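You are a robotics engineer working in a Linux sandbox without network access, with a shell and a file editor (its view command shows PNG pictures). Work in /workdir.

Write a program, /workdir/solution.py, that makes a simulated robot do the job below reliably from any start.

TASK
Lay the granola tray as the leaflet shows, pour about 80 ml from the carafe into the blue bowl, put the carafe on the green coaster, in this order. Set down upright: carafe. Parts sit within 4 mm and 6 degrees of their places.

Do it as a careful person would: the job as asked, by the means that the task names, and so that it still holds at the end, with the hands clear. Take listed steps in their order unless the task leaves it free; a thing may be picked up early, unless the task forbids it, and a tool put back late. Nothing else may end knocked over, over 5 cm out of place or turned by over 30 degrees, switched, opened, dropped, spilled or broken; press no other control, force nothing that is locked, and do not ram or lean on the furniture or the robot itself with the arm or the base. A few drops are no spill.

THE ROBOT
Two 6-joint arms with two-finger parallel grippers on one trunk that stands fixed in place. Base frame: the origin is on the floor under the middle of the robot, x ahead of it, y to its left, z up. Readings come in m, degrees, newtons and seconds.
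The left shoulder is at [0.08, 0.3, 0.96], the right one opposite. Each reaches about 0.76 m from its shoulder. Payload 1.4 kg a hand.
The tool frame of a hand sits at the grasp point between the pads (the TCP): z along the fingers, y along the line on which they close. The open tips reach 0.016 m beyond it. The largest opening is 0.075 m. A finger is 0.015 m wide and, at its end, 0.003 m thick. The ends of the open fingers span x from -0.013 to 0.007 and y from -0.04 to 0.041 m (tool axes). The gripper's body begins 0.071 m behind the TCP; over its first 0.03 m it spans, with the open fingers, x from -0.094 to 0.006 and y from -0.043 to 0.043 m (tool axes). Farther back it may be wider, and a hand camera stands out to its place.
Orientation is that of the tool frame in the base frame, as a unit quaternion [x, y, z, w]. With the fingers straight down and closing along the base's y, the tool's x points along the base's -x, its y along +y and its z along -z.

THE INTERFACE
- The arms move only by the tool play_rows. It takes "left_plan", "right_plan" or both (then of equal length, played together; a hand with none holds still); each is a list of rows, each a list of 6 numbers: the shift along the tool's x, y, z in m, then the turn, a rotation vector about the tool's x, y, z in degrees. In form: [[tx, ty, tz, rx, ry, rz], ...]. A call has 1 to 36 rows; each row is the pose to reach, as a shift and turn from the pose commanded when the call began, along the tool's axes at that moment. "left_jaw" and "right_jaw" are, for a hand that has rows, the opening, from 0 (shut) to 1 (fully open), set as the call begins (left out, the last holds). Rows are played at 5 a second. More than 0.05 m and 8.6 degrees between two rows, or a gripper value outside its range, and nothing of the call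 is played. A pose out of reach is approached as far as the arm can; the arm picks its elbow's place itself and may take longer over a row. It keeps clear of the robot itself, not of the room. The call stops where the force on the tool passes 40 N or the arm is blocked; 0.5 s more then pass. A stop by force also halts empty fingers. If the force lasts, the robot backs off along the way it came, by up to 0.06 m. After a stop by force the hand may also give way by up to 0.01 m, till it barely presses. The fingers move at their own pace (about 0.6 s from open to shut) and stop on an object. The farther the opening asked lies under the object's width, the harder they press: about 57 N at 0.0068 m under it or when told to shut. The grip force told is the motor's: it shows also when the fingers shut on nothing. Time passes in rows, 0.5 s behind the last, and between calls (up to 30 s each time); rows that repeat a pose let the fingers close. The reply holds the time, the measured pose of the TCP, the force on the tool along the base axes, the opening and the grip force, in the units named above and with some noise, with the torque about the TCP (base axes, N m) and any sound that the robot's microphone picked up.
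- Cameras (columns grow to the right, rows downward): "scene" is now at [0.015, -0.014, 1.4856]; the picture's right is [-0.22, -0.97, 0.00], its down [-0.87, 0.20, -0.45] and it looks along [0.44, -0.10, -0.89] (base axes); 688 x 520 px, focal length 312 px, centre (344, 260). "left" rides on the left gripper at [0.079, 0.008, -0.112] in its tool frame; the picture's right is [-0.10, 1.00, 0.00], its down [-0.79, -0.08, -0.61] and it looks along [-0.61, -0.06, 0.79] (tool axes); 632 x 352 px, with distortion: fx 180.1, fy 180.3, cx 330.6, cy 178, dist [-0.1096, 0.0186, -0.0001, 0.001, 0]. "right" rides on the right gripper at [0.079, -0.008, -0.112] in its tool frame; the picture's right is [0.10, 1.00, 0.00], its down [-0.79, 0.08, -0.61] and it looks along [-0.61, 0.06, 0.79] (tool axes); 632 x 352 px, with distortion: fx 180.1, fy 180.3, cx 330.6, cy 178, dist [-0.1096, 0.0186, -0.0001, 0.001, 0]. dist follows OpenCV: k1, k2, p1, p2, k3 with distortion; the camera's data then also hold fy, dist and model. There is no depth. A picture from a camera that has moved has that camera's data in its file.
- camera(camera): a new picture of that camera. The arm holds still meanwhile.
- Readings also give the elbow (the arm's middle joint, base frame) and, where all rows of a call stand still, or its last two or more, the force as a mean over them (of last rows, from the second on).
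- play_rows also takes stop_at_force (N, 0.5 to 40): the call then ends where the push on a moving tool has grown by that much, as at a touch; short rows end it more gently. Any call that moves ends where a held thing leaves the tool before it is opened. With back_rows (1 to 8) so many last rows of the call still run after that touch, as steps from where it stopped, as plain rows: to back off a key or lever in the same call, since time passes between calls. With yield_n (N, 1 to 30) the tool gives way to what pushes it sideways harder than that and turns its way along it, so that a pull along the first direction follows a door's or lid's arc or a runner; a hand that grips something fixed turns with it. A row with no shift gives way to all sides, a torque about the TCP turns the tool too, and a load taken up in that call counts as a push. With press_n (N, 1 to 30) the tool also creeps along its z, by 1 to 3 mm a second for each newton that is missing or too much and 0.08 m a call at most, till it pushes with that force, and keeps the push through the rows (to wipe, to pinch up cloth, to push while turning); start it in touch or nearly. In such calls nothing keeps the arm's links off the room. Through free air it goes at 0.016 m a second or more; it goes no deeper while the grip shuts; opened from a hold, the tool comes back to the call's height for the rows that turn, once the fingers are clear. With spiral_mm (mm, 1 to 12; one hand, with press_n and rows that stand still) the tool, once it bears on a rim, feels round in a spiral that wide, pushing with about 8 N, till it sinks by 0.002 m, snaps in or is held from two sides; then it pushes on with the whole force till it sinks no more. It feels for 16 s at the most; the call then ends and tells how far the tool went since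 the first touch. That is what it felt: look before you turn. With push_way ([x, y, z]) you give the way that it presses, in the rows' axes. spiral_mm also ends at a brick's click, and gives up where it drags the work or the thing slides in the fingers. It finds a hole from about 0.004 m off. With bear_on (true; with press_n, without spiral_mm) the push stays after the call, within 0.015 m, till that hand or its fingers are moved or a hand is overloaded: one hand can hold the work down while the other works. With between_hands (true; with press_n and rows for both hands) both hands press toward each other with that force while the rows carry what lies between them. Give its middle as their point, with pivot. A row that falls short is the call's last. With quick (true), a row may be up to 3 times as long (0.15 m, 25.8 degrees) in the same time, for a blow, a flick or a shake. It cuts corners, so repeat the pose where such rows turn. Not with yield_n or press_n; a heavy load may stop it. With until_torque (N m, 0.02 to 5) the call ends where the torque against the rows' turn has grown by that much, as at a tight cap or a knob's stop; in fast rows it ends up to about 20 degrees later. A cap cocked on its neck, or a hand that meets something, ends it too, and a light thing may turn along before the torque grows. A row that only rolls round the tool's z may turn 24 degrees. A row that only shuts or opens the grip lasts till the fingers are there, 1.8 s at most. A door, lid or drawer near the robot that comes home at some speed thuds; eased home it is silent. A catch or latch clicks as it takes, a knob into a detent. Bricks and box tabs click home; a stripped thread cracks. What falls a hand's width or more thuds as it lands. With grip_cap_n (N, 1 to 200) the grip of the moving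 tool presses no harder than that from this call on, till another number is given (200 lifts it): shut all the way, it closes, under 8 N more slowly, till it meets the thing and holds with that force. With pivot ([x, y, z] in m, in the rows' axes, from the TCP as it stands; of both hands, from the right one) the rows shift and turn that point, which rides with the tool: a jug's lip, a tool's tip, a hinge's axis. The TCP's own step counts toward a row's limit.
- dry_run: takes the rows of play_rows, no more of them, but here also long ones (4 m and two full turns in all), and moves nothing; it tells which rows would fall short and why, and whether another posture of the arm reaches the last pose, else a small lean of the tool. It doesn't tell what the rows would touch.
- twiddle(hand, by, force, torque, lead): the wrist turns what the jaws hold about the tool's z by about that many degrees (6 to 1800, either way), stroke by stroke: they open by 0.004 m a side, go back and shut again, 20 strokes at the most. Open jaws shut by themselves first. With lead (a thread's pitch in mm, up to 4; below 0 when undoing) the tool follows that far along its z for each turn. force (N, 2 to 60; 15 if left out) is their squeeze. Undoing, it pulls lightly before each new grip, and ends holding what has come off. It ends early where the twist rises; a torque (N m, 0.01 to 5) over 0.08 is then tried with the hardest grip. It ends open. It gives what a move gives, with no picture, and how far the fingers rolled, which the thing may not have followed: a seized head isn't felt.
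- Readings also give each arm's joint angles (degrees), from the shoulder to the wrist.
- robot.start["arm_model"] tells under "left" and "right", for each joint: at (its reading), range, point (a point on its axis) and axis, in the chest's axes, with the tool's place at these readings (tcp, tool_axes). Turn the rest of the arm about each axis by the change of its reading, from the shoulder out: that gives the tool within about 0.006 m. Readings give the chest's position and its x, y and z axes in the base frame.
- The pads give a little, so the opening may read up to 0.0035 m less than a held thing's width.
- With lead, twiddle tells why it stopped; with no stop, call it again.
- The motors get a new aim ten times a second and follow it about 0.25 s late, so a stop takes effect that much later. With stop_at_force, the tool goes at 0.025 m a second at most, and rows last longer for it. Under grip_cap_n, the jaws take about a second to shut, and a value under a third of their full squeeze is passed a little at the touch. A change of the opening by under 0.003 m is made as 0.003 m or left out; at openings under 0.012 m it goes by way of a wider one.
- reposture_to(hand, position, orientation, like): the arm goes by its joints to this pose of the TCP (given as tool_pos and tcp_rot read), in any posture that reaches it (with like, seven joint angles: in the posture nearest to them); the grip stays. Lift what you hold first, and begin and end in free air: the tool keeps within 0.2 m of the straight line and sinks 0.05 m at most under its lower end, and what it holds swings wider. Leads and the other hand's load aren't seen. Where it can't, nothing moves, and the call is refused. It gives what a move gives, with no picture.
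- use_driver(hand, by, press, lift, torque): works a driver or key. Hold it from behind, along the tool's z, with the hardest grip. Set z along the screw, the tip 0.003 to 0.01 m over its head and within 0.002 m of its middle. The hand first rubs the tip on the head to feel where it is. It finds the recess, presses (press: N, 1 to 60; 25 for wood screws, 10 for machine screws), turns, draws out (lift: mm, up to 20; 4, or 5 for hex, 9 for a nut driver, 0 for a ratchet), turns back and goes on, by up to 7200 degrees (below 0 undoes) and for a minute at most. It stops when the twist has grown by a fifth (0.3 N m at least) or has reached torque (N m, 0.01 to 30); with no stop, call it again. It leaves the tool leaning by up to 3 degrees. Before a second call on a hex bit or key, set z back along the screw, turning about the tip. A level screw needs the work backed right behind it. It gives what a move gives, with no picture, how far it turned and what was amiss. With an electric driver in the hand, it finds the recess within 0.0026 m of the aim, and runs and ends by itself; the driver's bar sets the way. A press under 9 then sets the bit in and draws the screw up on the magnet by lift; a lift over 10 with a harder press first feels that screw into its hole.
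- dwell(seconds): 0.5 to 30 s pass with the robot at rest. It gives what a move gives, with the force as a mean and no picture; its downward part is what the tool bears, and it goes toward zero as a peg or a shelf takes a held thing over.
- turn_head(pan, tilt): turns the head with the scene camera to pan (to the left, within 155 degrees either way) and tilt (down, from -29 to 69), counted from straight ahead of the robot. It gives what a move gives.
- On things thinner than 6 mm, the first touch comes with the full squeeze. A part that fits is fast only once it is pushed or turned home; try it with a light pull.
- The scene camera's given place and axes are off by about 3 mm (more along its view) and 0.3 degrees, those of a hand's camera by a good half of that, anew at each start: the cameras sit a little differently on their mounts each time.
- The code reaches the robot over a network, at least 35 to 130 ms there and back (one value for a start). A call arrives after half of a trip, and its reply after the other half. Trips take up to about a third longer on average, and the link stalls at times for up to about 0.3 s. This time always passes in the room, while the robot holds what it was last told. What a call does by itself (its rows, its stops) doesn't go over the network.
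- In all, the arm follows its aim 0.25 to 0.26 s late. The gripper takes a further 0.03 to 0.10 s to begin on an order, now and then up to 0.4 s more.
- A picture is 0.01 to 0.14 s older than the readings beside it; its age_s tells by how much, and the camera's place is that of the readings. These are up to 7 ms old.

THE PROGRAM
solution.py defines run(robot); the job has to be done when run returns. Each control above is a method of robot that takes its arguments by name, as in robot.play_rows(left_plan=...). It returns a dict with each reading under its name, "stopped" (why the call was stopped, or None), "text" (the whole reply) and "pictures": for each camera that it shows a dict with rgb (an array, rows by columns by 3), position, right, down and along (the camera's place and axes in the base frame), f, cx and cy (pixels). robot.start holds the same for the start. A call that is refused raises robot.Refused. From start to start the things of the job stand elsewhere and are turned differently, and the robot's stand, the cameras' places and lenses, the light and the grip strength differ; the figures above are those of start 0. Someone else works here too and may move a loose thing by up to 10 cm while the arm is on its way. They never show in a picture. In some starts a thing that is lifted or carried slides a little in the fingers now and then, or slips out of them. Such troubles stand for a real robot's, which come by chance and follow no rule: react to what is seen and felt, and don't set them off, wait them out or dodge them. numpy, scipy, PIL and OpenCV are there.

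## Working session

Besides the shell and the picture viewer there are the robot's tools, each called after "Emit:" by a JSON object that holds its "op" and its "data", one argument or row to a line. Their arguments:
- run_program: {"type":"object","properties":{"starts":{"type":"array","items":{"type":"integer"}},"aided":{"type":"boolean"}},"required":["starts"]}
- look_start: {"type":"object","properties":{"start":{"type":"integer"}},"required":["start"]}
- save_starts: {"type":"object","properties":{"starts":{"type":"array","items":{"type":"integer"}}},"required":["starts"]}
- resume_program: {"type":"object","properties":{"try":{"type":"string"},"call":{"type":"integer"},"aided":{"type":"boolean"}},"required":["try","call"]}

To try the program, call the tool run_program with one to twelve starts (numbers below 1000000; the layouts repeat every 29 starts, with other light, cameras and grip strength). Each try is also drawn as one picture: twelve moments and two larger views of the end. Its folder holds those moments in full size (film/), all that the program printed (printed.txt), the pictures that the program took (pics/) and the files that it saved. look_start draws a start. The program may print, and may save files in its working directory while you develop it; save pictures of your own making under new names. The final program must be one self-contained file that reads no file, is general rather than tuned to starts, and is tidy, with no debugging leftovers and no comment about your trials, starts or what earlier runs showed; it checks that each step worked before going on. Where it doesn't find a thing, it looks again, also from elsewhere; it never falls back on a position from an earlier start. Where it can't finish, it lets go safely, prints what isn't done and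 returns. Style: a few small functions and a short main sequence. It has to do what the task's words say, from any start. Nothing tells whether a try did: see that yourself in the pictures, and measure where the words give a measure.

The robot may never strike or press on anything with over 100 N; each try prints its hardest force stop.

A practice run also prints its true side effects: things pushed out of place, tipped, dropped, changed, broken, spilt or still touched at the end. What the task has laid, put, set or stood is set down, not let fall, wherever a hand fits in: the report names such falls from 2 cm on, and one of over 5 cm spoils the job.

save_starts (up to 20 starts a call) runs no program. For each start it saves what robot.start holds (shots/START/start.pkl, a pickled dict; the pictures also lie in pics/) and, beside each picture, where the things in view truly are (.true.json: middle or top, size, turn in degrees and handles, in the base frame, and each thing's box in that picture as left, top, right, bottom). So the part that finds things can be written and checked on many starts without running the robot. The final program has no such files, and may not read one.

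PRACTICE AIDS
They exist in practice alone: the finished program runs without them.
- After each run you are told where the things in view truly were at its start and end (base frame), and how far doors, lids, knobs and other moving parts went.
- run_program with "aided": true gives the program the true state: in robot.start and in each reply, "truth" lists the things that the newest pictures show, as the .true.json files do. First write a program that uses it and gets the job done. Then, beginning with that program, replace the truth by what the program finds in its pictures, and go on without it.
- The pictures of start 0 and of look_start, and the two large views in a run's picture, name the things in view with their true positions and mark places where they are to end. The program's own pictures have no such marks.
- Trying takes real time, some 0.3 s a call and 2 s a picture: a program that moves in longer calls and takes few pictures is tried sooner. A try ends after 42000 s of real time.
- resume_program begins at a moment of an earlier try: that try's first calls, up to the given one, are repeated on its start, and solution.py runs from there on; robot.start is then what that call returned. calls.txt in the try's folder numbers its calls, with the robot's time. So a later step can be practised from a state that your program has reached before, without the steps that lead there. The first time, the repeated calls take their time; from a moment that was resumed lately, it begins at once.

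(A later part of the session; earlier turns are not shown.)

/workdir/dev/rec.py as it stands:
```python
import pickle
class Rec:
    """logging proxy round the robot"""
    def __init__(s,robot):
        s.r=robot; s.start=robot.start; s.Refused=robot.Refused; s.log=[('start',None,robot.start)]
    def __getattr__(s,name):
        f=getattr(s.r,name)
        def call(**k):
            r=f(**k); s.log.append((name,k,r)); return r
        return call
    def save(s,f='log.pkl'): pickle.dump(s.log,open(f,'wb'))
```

```bash
cd /workdir/dev; cat parts/50_plan.py parts/60_table.py
```

```text
# ---------------------------------------------------------------- planning

ROUND = turns(0, 360, 10)
LIP_RADIUS, LIP_HEIGHT = 19 * MM, 112 * MM


def hover(tools, share=1.0):
    """Where the hand waits above a grip."""
    return shift(z=share * 50 * MM) @ tools @ shift(z=share * -35 * MM)


def strain(arm, stages, pieces, obstacles):
    """What it costs to pass each row of tool poses: more near the joints' ends and near obstacles."""
    room = slack(arm.base, arm.joints_for(stages)).min(1)
    costs, within = np.full(len(stages), np.inf), room > rad(2)
    gaps = clearance(stages[within, 0], pieces, obstacles)
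    costs[within] = 6 * np.exp(-room[within] / rad(6)) + 5 * np.exp(-gaps / (3 * MM))
    return costs


def grip_costs(arm, kind, at, obstacles):
    """For each of a kind's grips, its cost at this place and the side of a round thing that suits it best."""
    sides = ROUND if kind.headings is None else ROUND[:1]
    tools = (at @ sides[:, None] @ kind.grips).reshape(-1, 4, 4)
    stages = np.stack([tools, hover(tools), shift(z=60 * MM) @ tools], 1)
    costs = strain(arm, stages, gripper(kind.opening + 4 * MM), obstacles).reshape(len(sides), -1)
    return costs.min(0) + np.linspace(0, 0.4, len(kind.grips)), sides[costs.argmin(0)]


def first_leg(arms, kind, places, obstacles):
    """The cheapest way from the first place to the last, by any others.

    Gives its cost and, of its first leg, the arm, the grip and the thing's pose at the end.
    """
    options = [[grip_costs(arm, kind, place, obstacles) for arm in arms] for place in places]
    costs = np.array([[cost for cost, _ in row] for row in options])
    legs = costs[:, None] + costs + 3
    rest = np.r_[np.full(len(places) - 1, np.inf), 0]
    for _ in range(2):
        rest = np.minimum(rest, (legs.min((2, 3)) + rest).min(1))
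    total = legs[0, 1:] + rest[1:, None, None]
    stop, hand, grip = np.unravel_index(total.argmin(), total.shape)
    taken, left = options[0][hand][1][grip], options[stop + 1][hand][1][grip]
    return total.min(), arms[hand], taken @ kind.grips[grip], places[stop + 1] @ left @ inv(taken)


def lift_over(tools, pieces, obstacles, margin):
    """How far each tool pose has to rise to clear the obstacles."""
    lift, blocked = np.zeros(len(tools)), np.full(len(tools), True)
    while blocked.any():
        gaps = np.full(len(tools), np.inf)
        gaps[blocked] = clearance((shift(z=lift) @ tools)[blocked], pieces, obstacles)
        blocked = gaps < margin
        lift += 4 * MM * blocked
    return lift


def route(arm, goal, pieces, obstacles, level=None):
    """Joint angles along a low, clear way to a tool pose. A frame that rides with the tool can be kept level."""
    start, end = arm.pose(), arm.joints_for(goal)
    share = np.linspace(0, 1, int(strides(start, goal, 25 * MM, rad(8))) + 3)
    tools = arm.pose(joints=arm.joints + share[:, None] * (end - arm.joints))
    if level is not None:
        tools = np.array([levelled(tool @ level, 0) @ inv(level) for tool in tools])
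    line, ways = goal[:3, 3] - start[:3, 3], []
    aside = np.cross(line, (0, 0, 1)) / (norm(line[:2]) + 0.05)
    margin = np.minimum(5 + 60 * np.sin(np.pi * share), 16) * MM
    for bow in (0, 0.06, -0.06, 0.12, -0.12):
        tools[:, :3, 3] = start[:3, 3] + np.outer(share, line) + bow * np.outer(np.sin(np.pi * share), aside)
        lift = maximum_filter1d(lift_over(tools, pieces, obstacles, margin), 3)
        path = arm.joints_for(shift(z=lift) @ tools)
        ways.append((lift.max() + 0.15 * abs(bow) + max(rad(3) - slack(arm.base, path).min(), 0), [*path, end]))
        if ways[-1][0] < 20 * MM:
            break
    return min(ways, key=lambda way: way[0])[1]


def tipped(bowl, way, side, tilts):
    """Poses of the carafe with its lip over the bowl's middle. It pours toward `way`, over its own `side`."""
    return (shift(*bowl[:3, 3]) @ spin(Z, way) @ shift(z=60 * MM) @ spin(Y, tilts)
            @ shift(-LIP_RADIUS, 0, -LIP_HEIGHT) @ spin(Z, -side))


def pour_plan(arm, grip, bowl, obstacles):
    """The cheapest way to pour with this grip: its cost, the way that the milk runs and the carafe's side."""
    tilts, ways, options = rad([90, 70, 50, 25, 0]), rad(np.arange(0, 360, 10)), []
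    rise, pieces = shift(z=np.cos(tilts) * 110 * MM), gripper(CARAFE.width)
    stream = bowl[:3, 3] + MM * np.linspace((0, 0, 60), (15, 0, 10), 8)
    for side in rad(np.arange(-60, 61, 15)):
        dry = clearance(tipped(bowl, 0, side, tilts[:3]) @ grip, pieces, stream).min()
        costs = strain(arm, rise @ tipped(bowl, ways[:, None], side, tilts) @ grip, pieces, obstacles)
        options.append((costs.min() + 5 * np.exp((8 * MM - dry) / (3 * MM)), ways[costs.argmin()], side))
    return min(options)


# ---------------------------------------------------------------- the table

ROUGH, STANDING, SLID = spread(10, 2, 1, 6), spread(1.5, 0.5, 0.5, 1.5), spread(1.5, 3, 4, 3)


class Table:
    """The robot, and what it knows of the things before it."""

    def __init__(self, robot):
        self.robot, self.belief = robot, Belief()
        self.arms = [Arm(robot, self.belief, side) for side in ("left", "right")]
        self.head_error = self.belief.add(spread(3, 5, 0.3, 0.3))
        self.things = [Thing(self.belief, kind) for kind in (TRAY, LEAFLET, BOWL, SPOON, POT, CARAFE, *[CLUSTER] * 3)]
        self.tray, self.leaflet, self.bowl, self.spoon, self.pot, self.carafe, *self.clusters = self.things
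        self.first_level, self.poured = None, 0

    def others(self, thing=None):
        return [other for other in self.things if other is not thing and other.anchor is not None]

    def obstacles(self, but=None):
        return np.vstack([np.zeros((0, 3))] + [other.points() for other in self.others(but)])

    def see(self, view, thing):
        """Fits a thing to a picture, as far as the things before it let it show."""
        eye = view.pose()[:3, 3]
        nearer = [other for other in self.others(thing) if other.kind.grips is not None and
                  (thing is self.tray or other.distance(eye) < thing.distance(eye))]
        hidden = view.covered([outline for other in nearer for outline in other.pieces()])
        if thing.kind is CLUSTER and thing.distance(self.bowl.pose()[:3, 3]) < 50 * MM:
            wall = view.covered(self.bowl.pieces()) & ~view.covered([carry(self.bowl.pose(), lathe((57, 48)))])
            hidden = wall | view.covered([other.points() for other in nearer if other is not self.bowl])
        return view.without(hidden).fit(thing)

    def spot(self, view, thing, *doubts):
        """Fits a thing where it is believed to be, and failing that with more and more doubt."""
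        for doubt in (None, *doubts):
            if doubt is not None:
                thing.loosen(doubt)
            if self.see(view, thing):
                return True
        return False

    def head_view(self, pan=0, tilt=62):
        self.robot.turn_head(pan=pan, tilt=tilt)
        picture = self.robot.camera(camera="scene")["pictures"]["scene"]
        return View(picture, self.belief, lambda state: camera_pose(picture) @ as_pose(state[self.head_error]),
                    self.head_error)

    def hand_view(self, arm, point, lean, turn, height):
        """A picture from a hand that stands above a point and somewhat before it; in degrees and mm."""
        way = np.arctan2(*(point - arm.base)[1::-1]) + rad(turn)
        tool = shift(*point) @ spin(Z, way) @ grips([(-110, 0, height)], [lean])[0]
        self.travel(arm, arm.pose(joints=np.clip(arm.joints_for(tool), LOW + rad(15), HIGH - rad(15))))
        return arm.look()

    def tray_views(self, arm):
        for stance in ((15, 0, 210), (35, 35, 150), (15, -35, 150)):
            view = self.hand_view(arm, self.tray.pose()[:3, 3], *stance)
            if not self.see(view, self.tray):
                raise Trouble(f"the {arm.side} hand does not see the tray")
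            yield view

    def travel(self, arm, tool):
        arm.glide(*route(arm, tool, gripper(arm.opening), self.obstacles()), pace=35 * MM)

    def park(self, arm):
        if norm(arm.joints - arm.parking) > rad(12):
            self.travel(arm, arm.pose(joints=arm.parking))

    def take_turn(self, arm):
        """Gets the other arm out of the way. An arm's first turn begins with some looks at the tray."""
        for other in self.arms:
            if other is not arm:
                self.park(other)
        arm.calibrated = arm.calibrated or bool(list(self.tray_views(arm)))


def seek(table, view, cast, thing, known):
    """Searches a picture for a thing, near its last place if it has one and apart from the known things."""
    kind, loose = thing.kind, thing.kind.grips is not None
    spots = area(0.15, 0.95, -0.8, 0.7, START_HEIGHT if loose else TABLE)
    near = thing if thing.anchor is not None else {"cluster": table.bowl, "pot": table.spoon, "carafe": table.pot}.get(kind.name)
    allowed = norm(spots - near.pose()[:3, 3], axis=2) < 0.3 if near in table.others() else True
    if loose:
        x, y, _ = np.moveaxis(carry(inv(table.leaflet.pose()), spots), -1, 0)
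        allowed &= (x < -0.02) | (np.abs(y) > 0.3)
        x, y, _ = np.moveaxis(carry(inv(table.tray.pose()), spots), -1, 0)
        spots[(np.abs(x) < 0.15) & (np.abs(y) < 0.115), Z] = TABLE + FLOOR + 2 * MM
    small = [piece for other in known if other.kind in (SPOON, POT, CLUSTER) for piece in other.pieces()]
    hidden = cv2.dilate(view.covered(small).astype(np.uint8), np.ones((3, 3))) > 0
    score, at = search(view.without(hidden), kind, cast, spots, allowed)
    if score > kind.least:
        thing.put(at, ROUGH if loose else spread(12, 0, 0, 4))
        table.see(view, thing)
    return score > kind.least


def lookouts(table):
    """Pictures of the table: from the head, and then from the hands."""
    for pan, tilt in ((0, 62), (-20, 54), (20, 54)):
        yield table.head_view(pan, tilt)
    for arm in table.arms if table.tray in table.others() else ():
        table.take_turn(arm)
        for share, turn in itertools.product((1.3, 0.4), (25, -25)):
            yield table.hand_view(arm, np.array([0.5, share * arm.base[Y], TABLE]), 15, turn, 240)


def survey(table, needed):
    """Finds the things that are not laid yet, and looks from elsewhere until it has the one that is needed."""
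    for arm in table.arms:
        table.park(arm)
    known, cast = [thing for thing in table.things if thing.holder is not None], None
    for view in lookouts(table):
        top = view.pixels(area(0.25, 0.75, -0.7, 0.55, TABLE))
        cast = np.median(view.sample(view.tone, top)[view.sample(view.free, top) > 0.99], 0)
        for thing in table.things:
            stayed = thing in table.others() and (thing is table.leaflet or thing is table.tray and table.see(view, thing))
            if thing not in known and (stayed or seek(table, view, cast, thing, known)):
                known.append(thing)
            if thing not in known and thing.kind.grips is None:
                break
        if needed in known and table.tray in known and len(table.others()) == len(table.things):
            return
    raise Trouble("not found: " + ", ".join(thing.kind.name for thing in table.things if thing not in known))
```

```bash
cd /workdir/dev; cat parts/70_handle.py parts/80_pour.py parts/90_main.py
```

```text
# ---------------------------------------------------------------- handling

def hand_with(arm, thing):
    return gripper(arm.opening) + [carry(thing.within(arm), thing.kind.solid)]


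def holds(arm, thing):
    return arm.opening > 1.5 * MM and abs(arm.opening - thing.kind.width) < 7 * MM


def check_hold(table, arm, thing):
    """Looks how the thing lies in the fingers, and gives the picture."""
    view = arm.look()
    thing.loosen(SLID)
    if not table.spot(view, thing, 3 * SLID):
        raise Trouble(f"the {thing.kind.name} is no longer seen in the fingers")
    return view


def pick(table, arm, thing, grip):
    kind = thing.kind
    table.take_turn(arm)
    arm.jaw(kind.opening + 10 * MM)
    table.travel(arm, hover(thing.pose() @ grip))
    for share in (0.5, 0, None):
        view = arm.look()
        table.see(view, table.tray)
        if not table.spot(view, thing, *[ROUGH] * (share == 0.5)):
            raise Trouble(f"the {kind.name} is not where it was")
        if share == 0:
            arm.jaw(kind.opening)
        if share is not None:
            arm.move(hover(thing.pose() @ grip, share))
        arm.settle(hover(thing.pose() @ grip, share or 0), spread(1.5, 2, 2.5, 2.5))
    thing.origin = thing.pose()
    arm.jaw(0, grip_cap_n=kind.squeeze)
    if not holds(arm, thing):
        raise Trouble(f"the fingers missed the {kind.name}")
    thing.loosen(spread(2, 0.5, 3, 4))
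    table.see(arm.look(), thing)
    thing.put(thing.pose(), SLID, arm)
    arm.bear(kind.weight * thing.within(arm) @ np.r_[kind.solid.mean(0), 1])
    arm.move(shift(z=25 * MM) @ arm.pose(), pace=12 * MM)
    check_hold(table, arm, thing)


def bring(table, arm, thing, at):
    held, pieces = thing.within(arm), hand_with(arm, thing)
    tool = at @ inv(held)
    tool[Z, 3] += lift_over(tool[None], pieces, table.obstacles(thing), 8 * MM)[0]
    arm.glide(*route(arm, tool, pieces, table.obstacles(thing), held), pace=18 * MM)


def release(arm, thing, support):
    thing.put(levelled(thing.pose(), thing.pose()[Z, 3]), spread(2, 1.5, 0.5, 3), support)
    arm.bear(np.zeros(4))
    arm.jaw(thing.kind.opening)
    arm.move(hover(arm.pose(), 0.5), pace=12 * MM)
    arm.move(hover(arm.pose(), 0.5))


def set_down(table, arm, thing, place):
    """Sets the held thing on a place in the tray's frame, and looks where it has come to stand."""
    target = lambda height: shift(z=height) @ table.tray.pose() @ place
    bring(table, arm, thing, target(30 * MM))
    if not table.see(check_hold(table, arm, thing), table.tray):
        raise Trouble("the tray is not where it was")
    for height in (26 * MM, 9 * MM, -0.5 * MM):
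        arm.move(target(height) @ inv(thing.within(arm)), pace=10 * MM)
        view = arm.look()
        table.see(view, table.tray)
        table.see(view, thing)
        arm.settle(target(height), spread(1, 2.5, 2, 1.2 if thing.kind is SPOON else 6), thing.within(arm))
    release(arm, thing, table.tray)
    view = arm.look()
    table.see(view, table.tray)
    if not table.see(view, thing):
        raise Trouble(f"the {thing.kind.name} is not where it was set down")


def shift_to(table, thing, place):
    """One leg of a thing's way to its place."""
    kind, goal = thing.kind, table.tray.pose() @ place
    cost, arm, grip, target = first_leg(table.arms, kind, [thing.pose(), goal], table.obstacles(thing))
    if cost > 6:
        rests = [table.tray.pose() @ rest for rest in kind.rests]
        cost, arm, grip, target = first_leg(table.arms, kind, [thing.pose(), *rests, goal], table.obstacles(thing))
    if cost == np.inf:
        raise Trouble(f"the {kind.name} is out of reach")
    place = inv(table.tray.pose()) @ target
    pick(table, arm, thing, grip)
    set_down(table, arm, thing, place)


def let_go(table, thing):
    """After a trouble: puts back what a hand still holds, and lifts the open hands."""
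    for arm in table.arms:
        if thing.holder is arm:
            if holds(arm, thing):
                bring(table, arm, thing, shift(z=20 * MM) @ thing.origin)
                with suppress(Trouble):
                    arm.move(thing.origin @ inv(thing.within(arm)), pace=8 * MM)
            thing.put(levelled((thing.pose() + thing.origin) / 2, START_HEIGHT), ROUGH)
            arm.bear(np.zeros(4))
        if arm.opening < thing.kind.opening - 3 * MM:
            arm.jaw(thing.kind.opening)
        if arm.pose()[Z, 3] < TABLE + 0.12:
            arm.move(hover(arm.pose()), pace=12 * MM)
    if thing in table.others():
        thing.put(thing.pose(), ROUGH)


def persist(table, thing, step, done):
    """Repeats a step with a thing until it is done, each time after a look at the table."""
    for _ in range(9):
        if done():
            return
        try:
            if thing.holder in table.arms:
                let_go(table, thing)
            survey(table, thing)
            step()
        except Trouble as trouble:
            print(f"{trouble}; looking again")
            with suppress(Trouble):
                let_go(table, thing)
    raise Trouble(f"it did not work with the {thing.kind.name}")


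def lay(table, thing, place, tolerance):
    """Gets a thing to its place, within a tolerance in mm and, unless it is round, about as many degrees."""
    def done():
        if thing.holder is not table.tray:
            return False
        way = gap(place, thing.within(table.tray))
        return norm(way[:2]) < tolerance * MM and (thing.kind.headings is None or abs(deg(way[5])) < 1.2 * tolerance)

    persist(table, thing, lambda: shift_to(table, thing, place), done)


def look_over(table):
    """Looks at all that is laid. What is not seen in its place counts as not laid."""
    laid = [thing for thing in table.things if thing.holder is table.tray]
    for thing in laid:
        thing.loosen(STANDING)
    arm = max(table.arms, key=lambda arm: norm(arm.joints - arm.parking))
    seen = set()
    with suppress(Trouble):
        for view in table.tray_views(arm):
            seen |= {thing for thing in laid if table.see(view, thing)}
    for thing in set(laid) - seen:
        thing.put(thing.pose(), ROUGH)


# ---------------------------------------------------------------- pouring

PORTION, NEAR_ENOUGH, ML_PER_METRE = 80, 8, 1780
# The level of the milk that stays in the carafe, against the tilt that it has had.
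LEVELS, TILTS = MM * np.array([10, 14.5, 21.5, 31, 42.5, 54, 64, 71, 79]), rad([94, 90, 86, 82, 78, 74, 70, 66, 60])
HEIGHTS = MM * np.arange(10, 96, 0.5)


def milk_line(view, carafe):
    """For each height in the carafe, how much of an edge runs level round its near side and its far side."""
    at = carafe.pose()
    eye, up = (inv(at) @ view.pose())[:3, 3], at[Z, :3]
    arcs = np.arctan2(eye[Y], eye[X]) + rad(np.linspace((-55, 130), (55, 230), 30).T.ravel())
    radius = np.interp(HEIGHTS, MM * np.array([75, 95]), MM * np.array([24, 18]))[:, None]
    x, y = radius * np.cos(arcs), radius * np.sin(arcs)
    surfaces = np.stack([x, y, HEIGHTS[:, None] - (up[X] * x + up[Y] * y) / up[Z]], -1)
    below, above = (view.sample(view.tone, view.pixels(carry(at @ shift(z=z), surfaces))) for z in (-MM, MM))
    step = uniform_filter1d((above - below).reshape(-1, 2, 30, 3), 11, axis=2) * (1, 2, 2)
    near, far = np.tanh(norm(step, axis=3) / 0.12).mean(2).T
    return near, np.where(HEIGHTS < eye @ up / up[Z] - 8 * MM, far, near)


def milk_level(lines, low, high):
    """The height between two bounds where the pictures show the surface. Below it the near side is plain."""
    near, far = gaussian_filter1d(np.mean(lines, 0), 1, axis=1)
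    clutter = np.r_[np.zeros(8), np.cumsum(np.maximum(near - 0.3, 0))[:-8]] / 20
    scores = (near + far - clutter) * (low < HEIGHTS) * (HEIGHTS < high)
    return HEIGHTS[scores.argmax()]


def tip(table, arm, plan, tilt, speed):
    """Tilts the carafe about its lip, as low over the bowl as it can go; the speed is in degrees a second."""
    carafe, start = table.carafe, slant(table.carafe.pose())
    tilts = np.linspace(start, tilt, int(5 * abs(deg(tilt - start)) / speed) + 2)
    tools = tipped(table.bowl.pose(), *plan, tilts) @ inv(carafe.within(arm))
    lift = lift_over(tools, hand_with(arm, carafe), table.obstacles(carafe), 8 * MM)
    arm.follow(arm.joints_for(shift(z=lift) @ tools))


def look_while_tipped(table, arm, plan, tilt):
    tip(table, arm, plan, rad(tilt), 22)
    view = check_hold(table, arm, table.carafe)
    table.see(view, table.tray)
    return view


def gauge(table, arm, plan, tilts):
    """Looks at the milk from some tilts short of pouring."""
    return [milk_line(look_while_tipped(table, arm, plan, tilt), table.carafe) for tilt in tilts]


def pour(table, arm):
    """Tilts the carafe as far as leaves the right level in it, reads the level, and tops up if need be."""
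    carafe, extra = table.carafe, 0
    _, *plan = pour_plan(arm, inv(carafe.within(arm)), table.bowl.pose(), table.obstacles(carafe))
    lines = [milk_line(arm.look(), carafe)]
    bring(table, arm, carafe, tipped(table.bowl.pose(), *plan, 0))
    level = milk_level(lines + gauge(table, arm, plan, [2]), 0 if table.first_level else 45 * MM, 1)
    table.first_level = table.first_level or level
    goal = table.first_level - PORTION / ML_PER_METRE
    for _ in range(3):
        table.poured = (table.first_level - level) * ML_PER_METRE
        if table.poured > PORTION - NEAR_ENOUGH:
            return
        tilt = min(np.interp(goal + MM, LEVELS, TILTS) + extra, rad(96))
        look_while_tipped(table, arm, plan, 45)
        tip(table, arm, plan, tilt, 8)
        table.robot.dwell(seconds=3)
        table.see(arm.look(), table.tray)
        level = milk_level(gauge(table, arm, plan, [10, 0]), 0, level + 3 * MM)
        extra = tilt - np.interp(level, LEVELS, TILTS)
        print("levels", table.first_level, level, deg(tilt))
    table.poured = (table.first_level - level) * ML_PER_METRE


def serve(table):
    """Takes the carafe with a grip that suits the bowl and the coaster too, pours, and sets it down."""
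    carafe, obstacles, options = table.carafe, table.obstacles(table.carafe), []
    for arm in table.arms:
        takes, sides = grip_costs(arm, CARAFE, carafe.pose(), obstacles)
        leaves, ends = grip_costs(arm, CARAFE, table.tray.pose() @ COASTER, obstacles)
        pours = [pour_plan(arm, grip, table.bowl.pose(), obstacles)[0] for grip in CARAFE.grips]
        options += zip(takes + pours + leaves, itertools.repeat(arm), CARAFE.grips, sides, ends)
    cost, arm, grip, side, end = min(options, key=lambda option: option[0])
    print("serve", cost, arm.side)
    if cost > 12 and carafe.holder is None:
        return shift_to(table, carafe, CARAFE.rests[0])
    carafe.put(carafe.pose() @ side, ROUGH)
    pick(table, arm, carafe, grip)
    pour(table, arm)
    set_down(table, arm, carafe, COASTER @ end)


# ---------------------------------------------------------------- the job

def lay_tray(table):
    survey(table, table.bowl)
    far_first = sorted(CLUSTER_PLACES, key=lambda place: -norm((table.tray.pose() @ place)[:2, 3] - (0.06, 0.1)))
    parts = [(table.bowl, BOWL_PLACE), *zip(table.clusters, far_first), (table.spoon, SPOON_PLACE), (table.pot, POT_PLACE)]
    for thing, place in parts:
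        lay(table, thing, place, 2.5)
    look_over(table)
    for thing, place in parts:
        lay(table, thing, place, 3.2)


def pour_milk(table):
    persist(table, table.carafe, lambda: serve(table), lambda: table.poured > PORTION - NEAR_ENOUGH)
    print(f"{table.poured:.0f} ml poured")


def leave_carafe(table):
    lay(table, table.carafe, COASTER, 4)


def run(robot):
    table = Table(robot)
    steps = [("lay the tray", lay_tray), ("pour the milk", pour_milk), ("put the carafe on the coaster", leave_carafe)]
    try:
        while steps:
            steps[0][1](table)
            steps.pop(0)
    except Trouble as trouble:
        print(f"Not done: {', '.join(name for name, _ in steps)} ({trouble})")
    for arm in table.arms:
        with suppress(Trouble):
            table.park(arm)
```

```bash
cd /workdir/dev; cat ed.py spy.py full.txt score.py rel.py; ls /workdir /workdir/dev; ls /workdir/tries 2>/dev/null | tail -8
```

```text
def sub(f,a,b):
    f='/workdir/dev/parts/'+f if '/' not in f else f
    import glob; f=glob.glob(f+'*')[0] if not f.endswith('.py') else f
    s=open(f).read(); assert s.count(a)==1,(f,a,s.count(a)); open(f,'w').write(s.replace(a,b))
"""logging round the program: every call, every fit with the truth beside it"""
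import sys,pickle,traceback; sys.path.insert(0,'/workdir/dev')
import numpy as np, sol
from rec import Rec
def snapshot(T,v,th):
    who=T.arms+T.things
    return dict(mean=T.belief.mean.copy(),cov=T.belief.cov.astype(np.float32),arms=[(a.joints.copy(),a.opening) for a in T.arms],
        things=[(t.anchor,None if t.holder is None else who.index(t.holder)) for t in T.things],i=T.things.index(th))
def freeze(T):
    who=T.arms+T.things
    return dict(mean=T.belief.mean.copy(),cov=T.belief.cov.copy(),arms=[{k:v for k,v in a.__dict__.items() if k not in('robot','belief')} for a in T.arms],
        things=[(t.anchor,None if t.holder is None else who.index(t.holder)) for t in T.things],extra={k:v for k,v in T.__dict__.items() if isinstance(v,(float,int,np.ndarray))})
def thaw(R,run,call):
    """the table as it was at a checkpoint of an earlier run"""
    import glob; d=sorted(glob.glob(f'/workdir/runs/{run}*'))[-1]; start,marks=pickle.load(open(d+'/marks.pkl','rb')); n=marks[call]
    now=R.start; R.start=start; R.log[0]=('start',None,start); T=sol.Table(R); who=T.arms+T.things; T.belief.mean,T.belief.cov=n['mean'],n['cov']
    for a,s in zip(T.arms,n['arms']): a.__dict__.update(s)
    for t,(a,h) in zip(T.things,n['things']): t.anchor,t.holder=a,None if h is None else who[h]
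    T.__dict__.update(n.get('extra',{})); R.offset=call; return T
def wrap(robot):
    R=Rec(robot); R.fits=[]; R.events=[]; R.marks={}; R.offset=0
    fit=sol.View.fit
    def spy(v,th,*a,**k):
        sol.View.debug=None; before=th.pose(); T=R.table; snap=snapshot(T,v,th); ok=fit(v,th,*a,**k)
        R.fits.append(dict(snap=snap,call=max(i for i,x in enumerate(R.log) if x[0]=='camera'),name=th.kind.name,ok=ok,before=before,pose=th.pose(),cam=v.pose(),debug=sol.View.debug,
            held=isinstance(th.holder,sol.Arm),tray=T.tray.pose() if T else None,sd=np.sqrt(np.diag(th.belief.cov)[th.error]),tools=[a.pose() for a in T.arms] if T else None))
        return ok
    sol.View.fit=spy
    init=sol.Table.__init__
    def made(s,*a,**k): init(s,*a,**k); R.table=s
    sol.Table.__init__=made
    def log(name):
        f=getattr(sol,name)
        def g(*a,**k):
            import copy; R.marks[R.offset+len(R.log)-1]=copy.deepcopy(freeze(R.table))
            R.events.append((len(R.log)-1,name,[x.kind.name if isinstance(x,sol.Thing) else x.side if isinstance(x,sol.Arm) else x for x in a if not isinstance(x,sol.Table)]))
            try: return f(*a,**k)
            except sol.Trouble as e: R.events.append((len(R.log)-1,'TROUBLE '+name,str(e))); raise
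        setattr(sol,name,g)
    settle=sol.Arm.settle
    def settled(a,target,tol,point=np.eye(4)):
        n=len(R.log); g0=sol.gap(a.pose()@point,target); settle(a,target,tol,point)
        R.events.append((len(R.log)-1,'settle',dict(n=len(R.log)-n,g0=g0,g1=sol.gap(a.pose()@point,target),tol=tol,side=a.side)))
    sol.Arm.settle=settled
    sol.mark=lambda:print('mark',R.offset+len(R.log)-1)
    for n in ('mark','survey','pick','set_down','release','lay','pour','serve','look_over','let_go'): log(n)
    return R
def go(robot,main):
    R=wrap(robot)
    try: main(R)
    except Exception: e=sys.exc_info(); print('EXC',repr(e[1]),[(f.name,f.lineno) for f in traceback.extract_tb(e[2]) if 'sol' in f.filename][-3:])
    finally:
        for n,k,r in R.log:
            if n not in ('camera','start'): r.pop('pictures',None)
        R.save(); pickle.dump((R.start,R.marks),open('marks.pkl','wb')); pickle.dump((R.fits,R.events),open('fits.pkl','wb'))
import sys; sys.path.insert(0,'/workdir/dev')
import importlib.util
spec=importlib.util.spec_from_file_location('mytrace','/workdir/dev/spy.py'); tr=importlib.util.module_from_spec(spec); spec.loader.exec_module(tr)
from sol import *
S=tr.sol
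def run(robot): tr.go(robot,main)
def main(robot): S.run(robot)
"""true errors of the laid parts, from the last truth in the log"""
from an import *
PL={'bowl':[BOWL_PLACE],'cluster':CLUSTER_PLACES,'spoon':[SPOON_PLACE],'syrup':[POT_PLACE],'carafe':[COASTER]}
def state(L,upto=None):
    out={}; T0=None
    for i,(n,k,r) in enumerate(L[:upto]):
        tr=r.get('truth') or []
        for t in tr:
            if 'bamboo' in t['name']: T0=shift(*t['centre'][:2],.74)@spin(Z,rad(t['yaw']))
        for t in tr:
            for nm,ps in PL.items():
                if nm in t['name'] and 'centre' in t and T0 is not None:
                    c=(inv(T0)@[*t['centre'],1])[:3]; j=int(np.argmin([norm(c[:2]-p[:2,3]) for p in ps])); e=(c-ps[j][:3,3])*1e3
                    if nm=='cluster' and norm(e[:2])>16: continue
                    out[nm,j]=(e,(t['yaw']-deg(heading(T0@ps[j]))+180)%360-180,t['tilt'],i)
    return out
def line(o): return ' '.join('%s(%.0f,%.0f)%s%s%s'%(n[:2],*e[:2],'y%.0f'%y if n=='spoon' else '','t%.0f'%t if t>2 else '','!' if norm(e[:2])>3.3 else '') for (n,j),(e,y,t,i) in sorted(o.items()))
if __name__=='__main__':
  for run in sys.argv[1:]:
    for d in sorted(glob.glob(f'/workdir/runs/{run}*'),key=lambda d:int(d.split('start')[-1])):
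        L,F,E=load(d.split('/')[-1]+'/'); print(d.split('/')[-1],len(L),line(state(L)),'| picks',''.join(r[0][0].upper()+r[1][:2]+' ' for c,n,r in E if n=='pick'))
        for c,n,r in E:
            if n in('TROUBLE pick','TROUBLE set_down','TROUBLE pour','TROUBLE survey','TROUBLE let_go'): print('     ',c,n[8:],r[:110])
        for c,n,r in E:
            if n=='pour':
                i=[i for i,x in enumerate(L) if i>c and x[0]=='dwell' and x[1]['seconds']==3]
                for i in i[:1]:
                    f=[f for f in F if f['call']>i][0]; held=[g for g in F if g['call']<i and g['name']=='carafe'][-1]; s=int(r[0]=='right')
                    P=f['tools'][s]@inv(held['tools'][s])@held['pose']; print('      pour at',i,'believed %.1f'%deg(slant(P)),'true',[t['tilt'] for t in L[f['call']][2]['truth'] if t['name']=='carafe'],'at45 %.1f/%.0f'%err(L,held)[2:],'before',line({k:v for k,v in state(L,c).items() if k[0]=='cluster'}))
"""after each release: true error of the place, error of the belief at release and after the look (tray frame, mm)"""
from an import *
from score import PL,state
rows=[]
for run in sys.argv[1:]:
  for d in sorted(glob.glob(f'/workdir/runs/{run}*')):
    L,F,E=load(d.split('/')[-1]+'/'); out=[]
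    for c,n,r in E:
        if n!='release': continue
        fs=[f for f in F if f['call']>c and f['name']==r[1]]
        if not fs: continue
        f=fs[0]; tr=L[f['call']][2]['truth']; T0=[t for k in range(f['call']+1) for t in L[k][2].get('truth') or [] if 'bamboo' in t['name']][-1]; T0=shift(*T0['centre'][:2],.74)@spin(Z,rad(T0['yaw']))
        B=inv(f['tray'])@f['pose']; b=mid(r[1],B); ts=[(inv(T0)@[*t['centre'],1])[:3] for t in tr if TN[r[1]] in t['name'] and 'centre' in t]
        if not ts: continue
        t=min(ts,key=lambda t:norm(t-b)); p=min(PL[{'pot':'syrup'}.get(r[1],r[1])],key=lambda p:norm(p[:2,3]-t[:2]))[:3,3]
        if norm((p-t)[:2])>.012: continue
        eye=(inv(f['tray'])@f['cam'])[:3,3]-b; u=eye[:2]/norm(eye[:2]); Q=np.array([u,(-u[1],u[0])]); b0=mid(r[1],inv(f['tray'])@f['before'])
        rows.append((r[1],*(Q@(t-p)[:2]*1e3),*(Q@(b0-t)[:2]*1e3),*(Q@(b-t)[:2]*1e3),(b-t)[2]*1e3,*((t-p)[:2]*1e3)))
        out.append('%d%s%s t%s b%s%s'%(c,r[0][0].upper(),r[1][:2],(Q@(t-p)[:2]*1e3).round(1),(Q@(b-t)[:2]*1e3).round(1),'' if f['ok'] else 'F'))
    if len(sys.argv)<4: print(d.split('/')[-1],' | '.join(out).replace('  ',' '))
print('toward camera, across: true place error | belief error before look | after look, z | true error in tray frame')
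for n in TN:
    a=np.array([r[1:] for r in rows if r[0]==n])
    if len(a): print(n,len(a),'mean',a.mean(0),'sd',a.std(0))
/workdir:
dev
pics
runs
shots
solution.py
start0

/workdir/dev:
__pycache__
a.png
an.py
b.png
ba.pkl
ba.py
base.py
build.sh
cal1.py
cal2.py
cal3.py
cl.py
ctl.py
ed.py
ev1.py
ev2.py
ev3.py
exp.py
fric.py
fric2.py
full.txt
gr.py
head.txt
kin.py
last2.py
lay.py
lead.py
leaf.pkl
leaf.py
leaflet_top.png
lv.py
lv2.py
mont.py
moved.py
parts
plan0.py
rec.py
rel.py
score.py
see.py
shapes.py
sol.py
spy.py
t1.py
t2.py
tab.py
util.py
v1.py
v2.py
```

```bash
cd /workdir/dev; cat an.py; cat cl.py moved.py
```

```text
"""an.py RUN [name] [from to]: list the fits; an.py RUN show call[:name] ...: draw them"""
import sys,pickle,glob; sys.path.insert(0,'/workdir/dev')
from sol import *
import util as U
np.set_printoptions(precision=1,suppress=True,linewidth=200)
TN={'tray':'bamboo','bowl':'bowl','cluster':'cluster','spoon':'spoon','pot':'syrup','carafe':'carafe'}
KS={K.name:K for K in (TRAY,BOWL,CLUSTER,SPOON,POT,CARAFE,LEAFLET)}
def load(run):
    d=sorted(glob.glob(f'/workdir/runs/{run}'+'*'*(run[-1]!='/')))[-1]; L=pickle.load(open(d+'/log.pkl','rb')); F,E=pickle.load(open(d+'/fits.pkl','rb'))
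    for f in F:
        while L[f['call']][0]!='camera': f['call']-=1
    return L,F,E
def mid(name,T): return (T@[0,0,{'tray':.01,'bowl':.024,'cluster':.0115,'spoon':.011,'pot':.022,'carafe':.056}[name],1])[:3]
def err(L,f):
    tr=L[f['call']][2].get('truth'); 
    if not tr: return None
    T0=[t for t in tr+L[0][2]['truth'] if 'bamboo' in t['name']][0]; T0=shift(*T0['centre'][:2],.74)@spin(Z,rad(T0['yaw']))
    P=T0@inv(f['tray'])@f['pose'] if f['name']!='tray' else f['pose']; c=mid(f['name'],P); ts=[t for t in tr if TN[f['name']] in t['name'] and 'centre' in t]
    if not ts: return None
    t=min(ts,key=lambda t:norm(c-t['centre'])); return (c-t['centre'])*1e3,(deg(heading(P))-t['yaw']+180)%360-180,deg(slant(P)),t['tilt']
class Fake:
    def __init__(s,L,c): s.start=L[0][2]; s.r=L[c][2]
    def camera(s,camera): return s.r
    def turn_head(s,**k): pass
    def dwell(s,**k): pass
def restore(L,f):
    T=Table(Fake(L,f['call'])); n=f['snap']; who=T.arms+T.things; side=L[f['call']][1]['camera']
    for a,(q,o) in zip(T.arms,n['arms']): a.joints,a.opening=q,o
    for t,(a,h) in zip(T.things,n['things']): t.anchor,t.holder=a,None if h is None else who[h]
    if side!='scene': a=T.arms[side=='right']; a.read=lambda r:forward(a.base,a.joints)
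    T.belief.mean=n['mean'].copy(); v=T.head_view() if side=='scene' else T.arms[side=='right'].look()
    T.belief.mean,T.belief.cov=n['mean'].copy(),n['cov'].astype(float)
    return T,v,T.things[n['i']]
def refit(L,f):
    T,v,th=restore(L,f); View.debug=None; ok=T.see(v,th)
    return dict(f,ok=ok,pose=th.pose(),cam=v.pose(),tray=T.tray.pose(),debug=View.debug)
def picture(L,f,S=2,crop=True):
    p=list(L[f['call']][2]['pictures'].values())[0]; v=View(p,Belief(),lambda s:f['cam'],[]); im=U.big(p,S,0.75); K=KS[f['name']]
    for T,col in ((f['before'],(0,0,255)),(f['pose'],(255,0,0))):
        uv=np.vstack([v.pixels(v.silhouette(carry(T,o.points),f['cam'])[0]) for o in K.outlines]); U.dots(im,uv,S,col,1)
    d=f['debug']
    if d: r=d['rows']; U.dots(im,r[d['good']>.3,5:7],S,(0,255,255),1); U.dots(im,r[(d['good']<=.3)&(r[:,7]>.3),5:7],S,(255,0,255),1)
    if crop and len(uv):
        c=(uv.min(0)+uv.max(0))/2; h=min(max(np.ptp(uv,axis=0).max()/2+20,40),200)*S
        im=cv2.resize(cv2.getRectSubPix(im,(int(2*h),int(2*h)),tuple((c+.5)*S)),(400,400),interpolation=cv2.INTER_AREA)
    cv2.putText(im,'%d %s %s'%(f['call'],f['name'],f['ok']),(5,20),0,.6,(255,255,255),2); return im
if __name__=='__main__':
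    L,F,E=load(sys.argv[1]); a=sys.argv[2:]; again=lambda f:f
    if a and a[0]=='re': a=a[1:]; again=lambda f:refit(L,f)
    if a and a[0] in('show','full'):
        ims=[]; import os; os.system('rm -f /workdir/dev/a.png')
        for x in a[1:]:
            c,_,n=x.partition(':'); fs=[f for f in F if f['call']<=int(c) and (f['name']==n if n else f['name']!='tray')]
            ims+=[picture(L,again(fs[-1]),4,True) if a[0]=='show' else picture(L,again(fs[-1]),2,False)]
        cv2.imwrite('/workdir/dev/a.png',U.mont(ims,min(4,len(ims)) if a[0]=='show' else min(2,len(ims)),1 if a[0]=='show' or len(ims)==1 else .7)); sys.exit()
    names=a[0].split(',') if a else TN; lo,hi=(int(a[1]),int(a[2])) if len(a)>2 else (0,9999); out=[]
    for f in F:
        if f['name'] in names and lo<=f['call']<=hi:
            f=again(f); d=f['debug']; e=err(L,f)
            out.append((f['call'],'%d %s%s %s %s'%(f['call'],f['name'][:4],'*'*f['held'],'%d/%d'%(d['good'].sum(),len(d['good'])) if d else '-','' if f['ok'] else 'FAIL')+(' %s'%e[0]+(' y%.1f'%e[1] if f['name'] in('tray','spoon') else '')+(' t%.0f/%.0f'%e[2:] if max(e[2:])>1 else '') if e and (f['name']!='tray' or f['call']<8) else '')))
    out+=[(c+.5,'== %s %s'%(n,[x for x in r if isinstance(x,str)] if not isinstance(r,str) else r)) for c,n,r in E if lo<=c<=hi and n not in('lay','settle') and (n[:7]!='TROUBLE' or n[8:] not in('lay',))]
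    print(' | '.join(t for _,t in sorted(out,key=lambda x:x[0])).replace('| ==','\n=='))

def settles(E,lo=0,hi=9999):
    for c,n,r in E:
        if n=='settle' and lo<=c<=hi: print(c,r['side'][0],r['n'],np.r_[r['g0'][:3]*1e3,deg(r['g0'][3:])],'->',np.r_[r['g1'][:3]*1e3,deg(r['g1'][3:])])
from an import *
A=[]
for run in sys.argv[1:]:
  for d in sorted(glob.glob(f'/workdir/runs/{run}*')):
    L,F,E=load(d.split('/')[-1]+'/')
    for f in F:
        if f['name']!='cluster' or not f['ok'] or f['held'] or L[f['call']][1]['camera']=='scene': continue
        tr=L[f['call']][2]['truth']; T0=[t for k in range(f['call']+1) for t in L[k][2].get('truth') or [] if 'bamboo' in t['name']][-1]; T0=shift(*T0['centre'][:2],.74)@spin(Z,rad(T0['yaw']))
        G=T0@inv(f['tray']); b=mid('cluster',G@f['pose']); ts=[t for t in tr if 'cluster' in t['name']]
        if not ts: continue
        t=min(ts,key=lambda t:norm(b-t['centre']))
        if norm(b-t['centre'])>.008 or norm(b[:2]-T0[:2,3])>.13: continue
        eye=(G@f['cam'])[:3,3]-b; e=(b-t['centre'])[:2]*1e3
        A.append((complex(*e),np.exp(1j*rad(t['yaw'])),np.exp(1j*np.arctan2(eye[1],eye[0])),1,f['debug']['good'].sum()/len(f['debug']['good'])))
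A=np.array(A); x=np.linalg.lstsq(A[:,1:4],A[:,0],rcond=None)[0]; print(len(A),'by yaw, by view, const',x.round(2),'rms per axis before',np.sqrt((abs(A[:,0])**2).mean()/2),'after',np.sqrt((abs(A[:,0]-A[:,1:4]@x)**2).mean()/2))
"""when things moved while not held"""
from an import *
for run in sys.argv[1:]:
  for d in sorted(glob.glob(f'/workdir/runs/{run}*')):
    L,F,E=load(d.split('/')[-1]+'/'); last={}; out=[]
    for i,(n,k,r) in enumerate(L):
        ev=[e for e in E if e[0]<i and e[1] in('pick','set_down','release','survey','pour','let_go','look_over')]; ev=ev[-1] if ev else (0,'',[])
        for t in r.get('truth') or []:
            nm=[k for k,v in TN.items() if v in t['name']]
            if nm and nm[0]!='cluster' and 'centre' in t:
                nm=nm[0]; c=np.array(t['centre'])
                if nm in last and norm((c-last[nm][0])[:2])>.0013:
                    mine=[e for e in E if last[nm][1]-40<e[0]<i and e[1] in('pick','set_down','release','pour') and (nm in [x for x in e[2] if isinstance(x,str)] or e[1]=='pour' and nm=='carafe')]
                    if not mine: out.append('%s %d-%d %s %s%s'%(nm,last[nm][1],i,((c-last[nm][0])[:2]*1e3).round(),ev[1],ev[2][:2]))
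                last[nm]=c,i
    print(d.split('/')[-1],' | '.join(out))
```

```bash
cd /workdir; ls runs | tail -12; ls runs/022_start4; cat shots/0/*.true.json 2>/dev/null | head -c 2500; ls shots/0 shots/0/pics; cat dev/rec.py
```

```text
016_start15
017_start15
018_start15
019_start15
020_start15
021_start0
021_start1
021_start3
022_start1
022_start2
022_start3
022_start4
calls.txt
film
film.png
fits.pkl
log.pkl
marks.pkl
pics
printed.txt
solution.py
shots/0:
pics
start.pkl

shots/0/pics:
000_left.json
000_left.png
000_left.true.json
000_right.json
000_right.png
000_right.true.json
000_scene.json
000_scene.png
000_scene.true.json
import pickle
class Rec:
    """logging proxy round the robot"""
    def __init__(s,robot):
        s.r=robot; s.start=robot.start; s.Refused=robot.Refused; s.log=[('start',None,robot.start)]
    def __getattr__(s,name):
        f=getattr(s.r,name)
        def call(**k):
            r=f(**k); s.log.append((name,k,r)); return r
        return call
    def save(s,f='log.pkl'): pickle.dump(s.log,open(f,'wb'))
```

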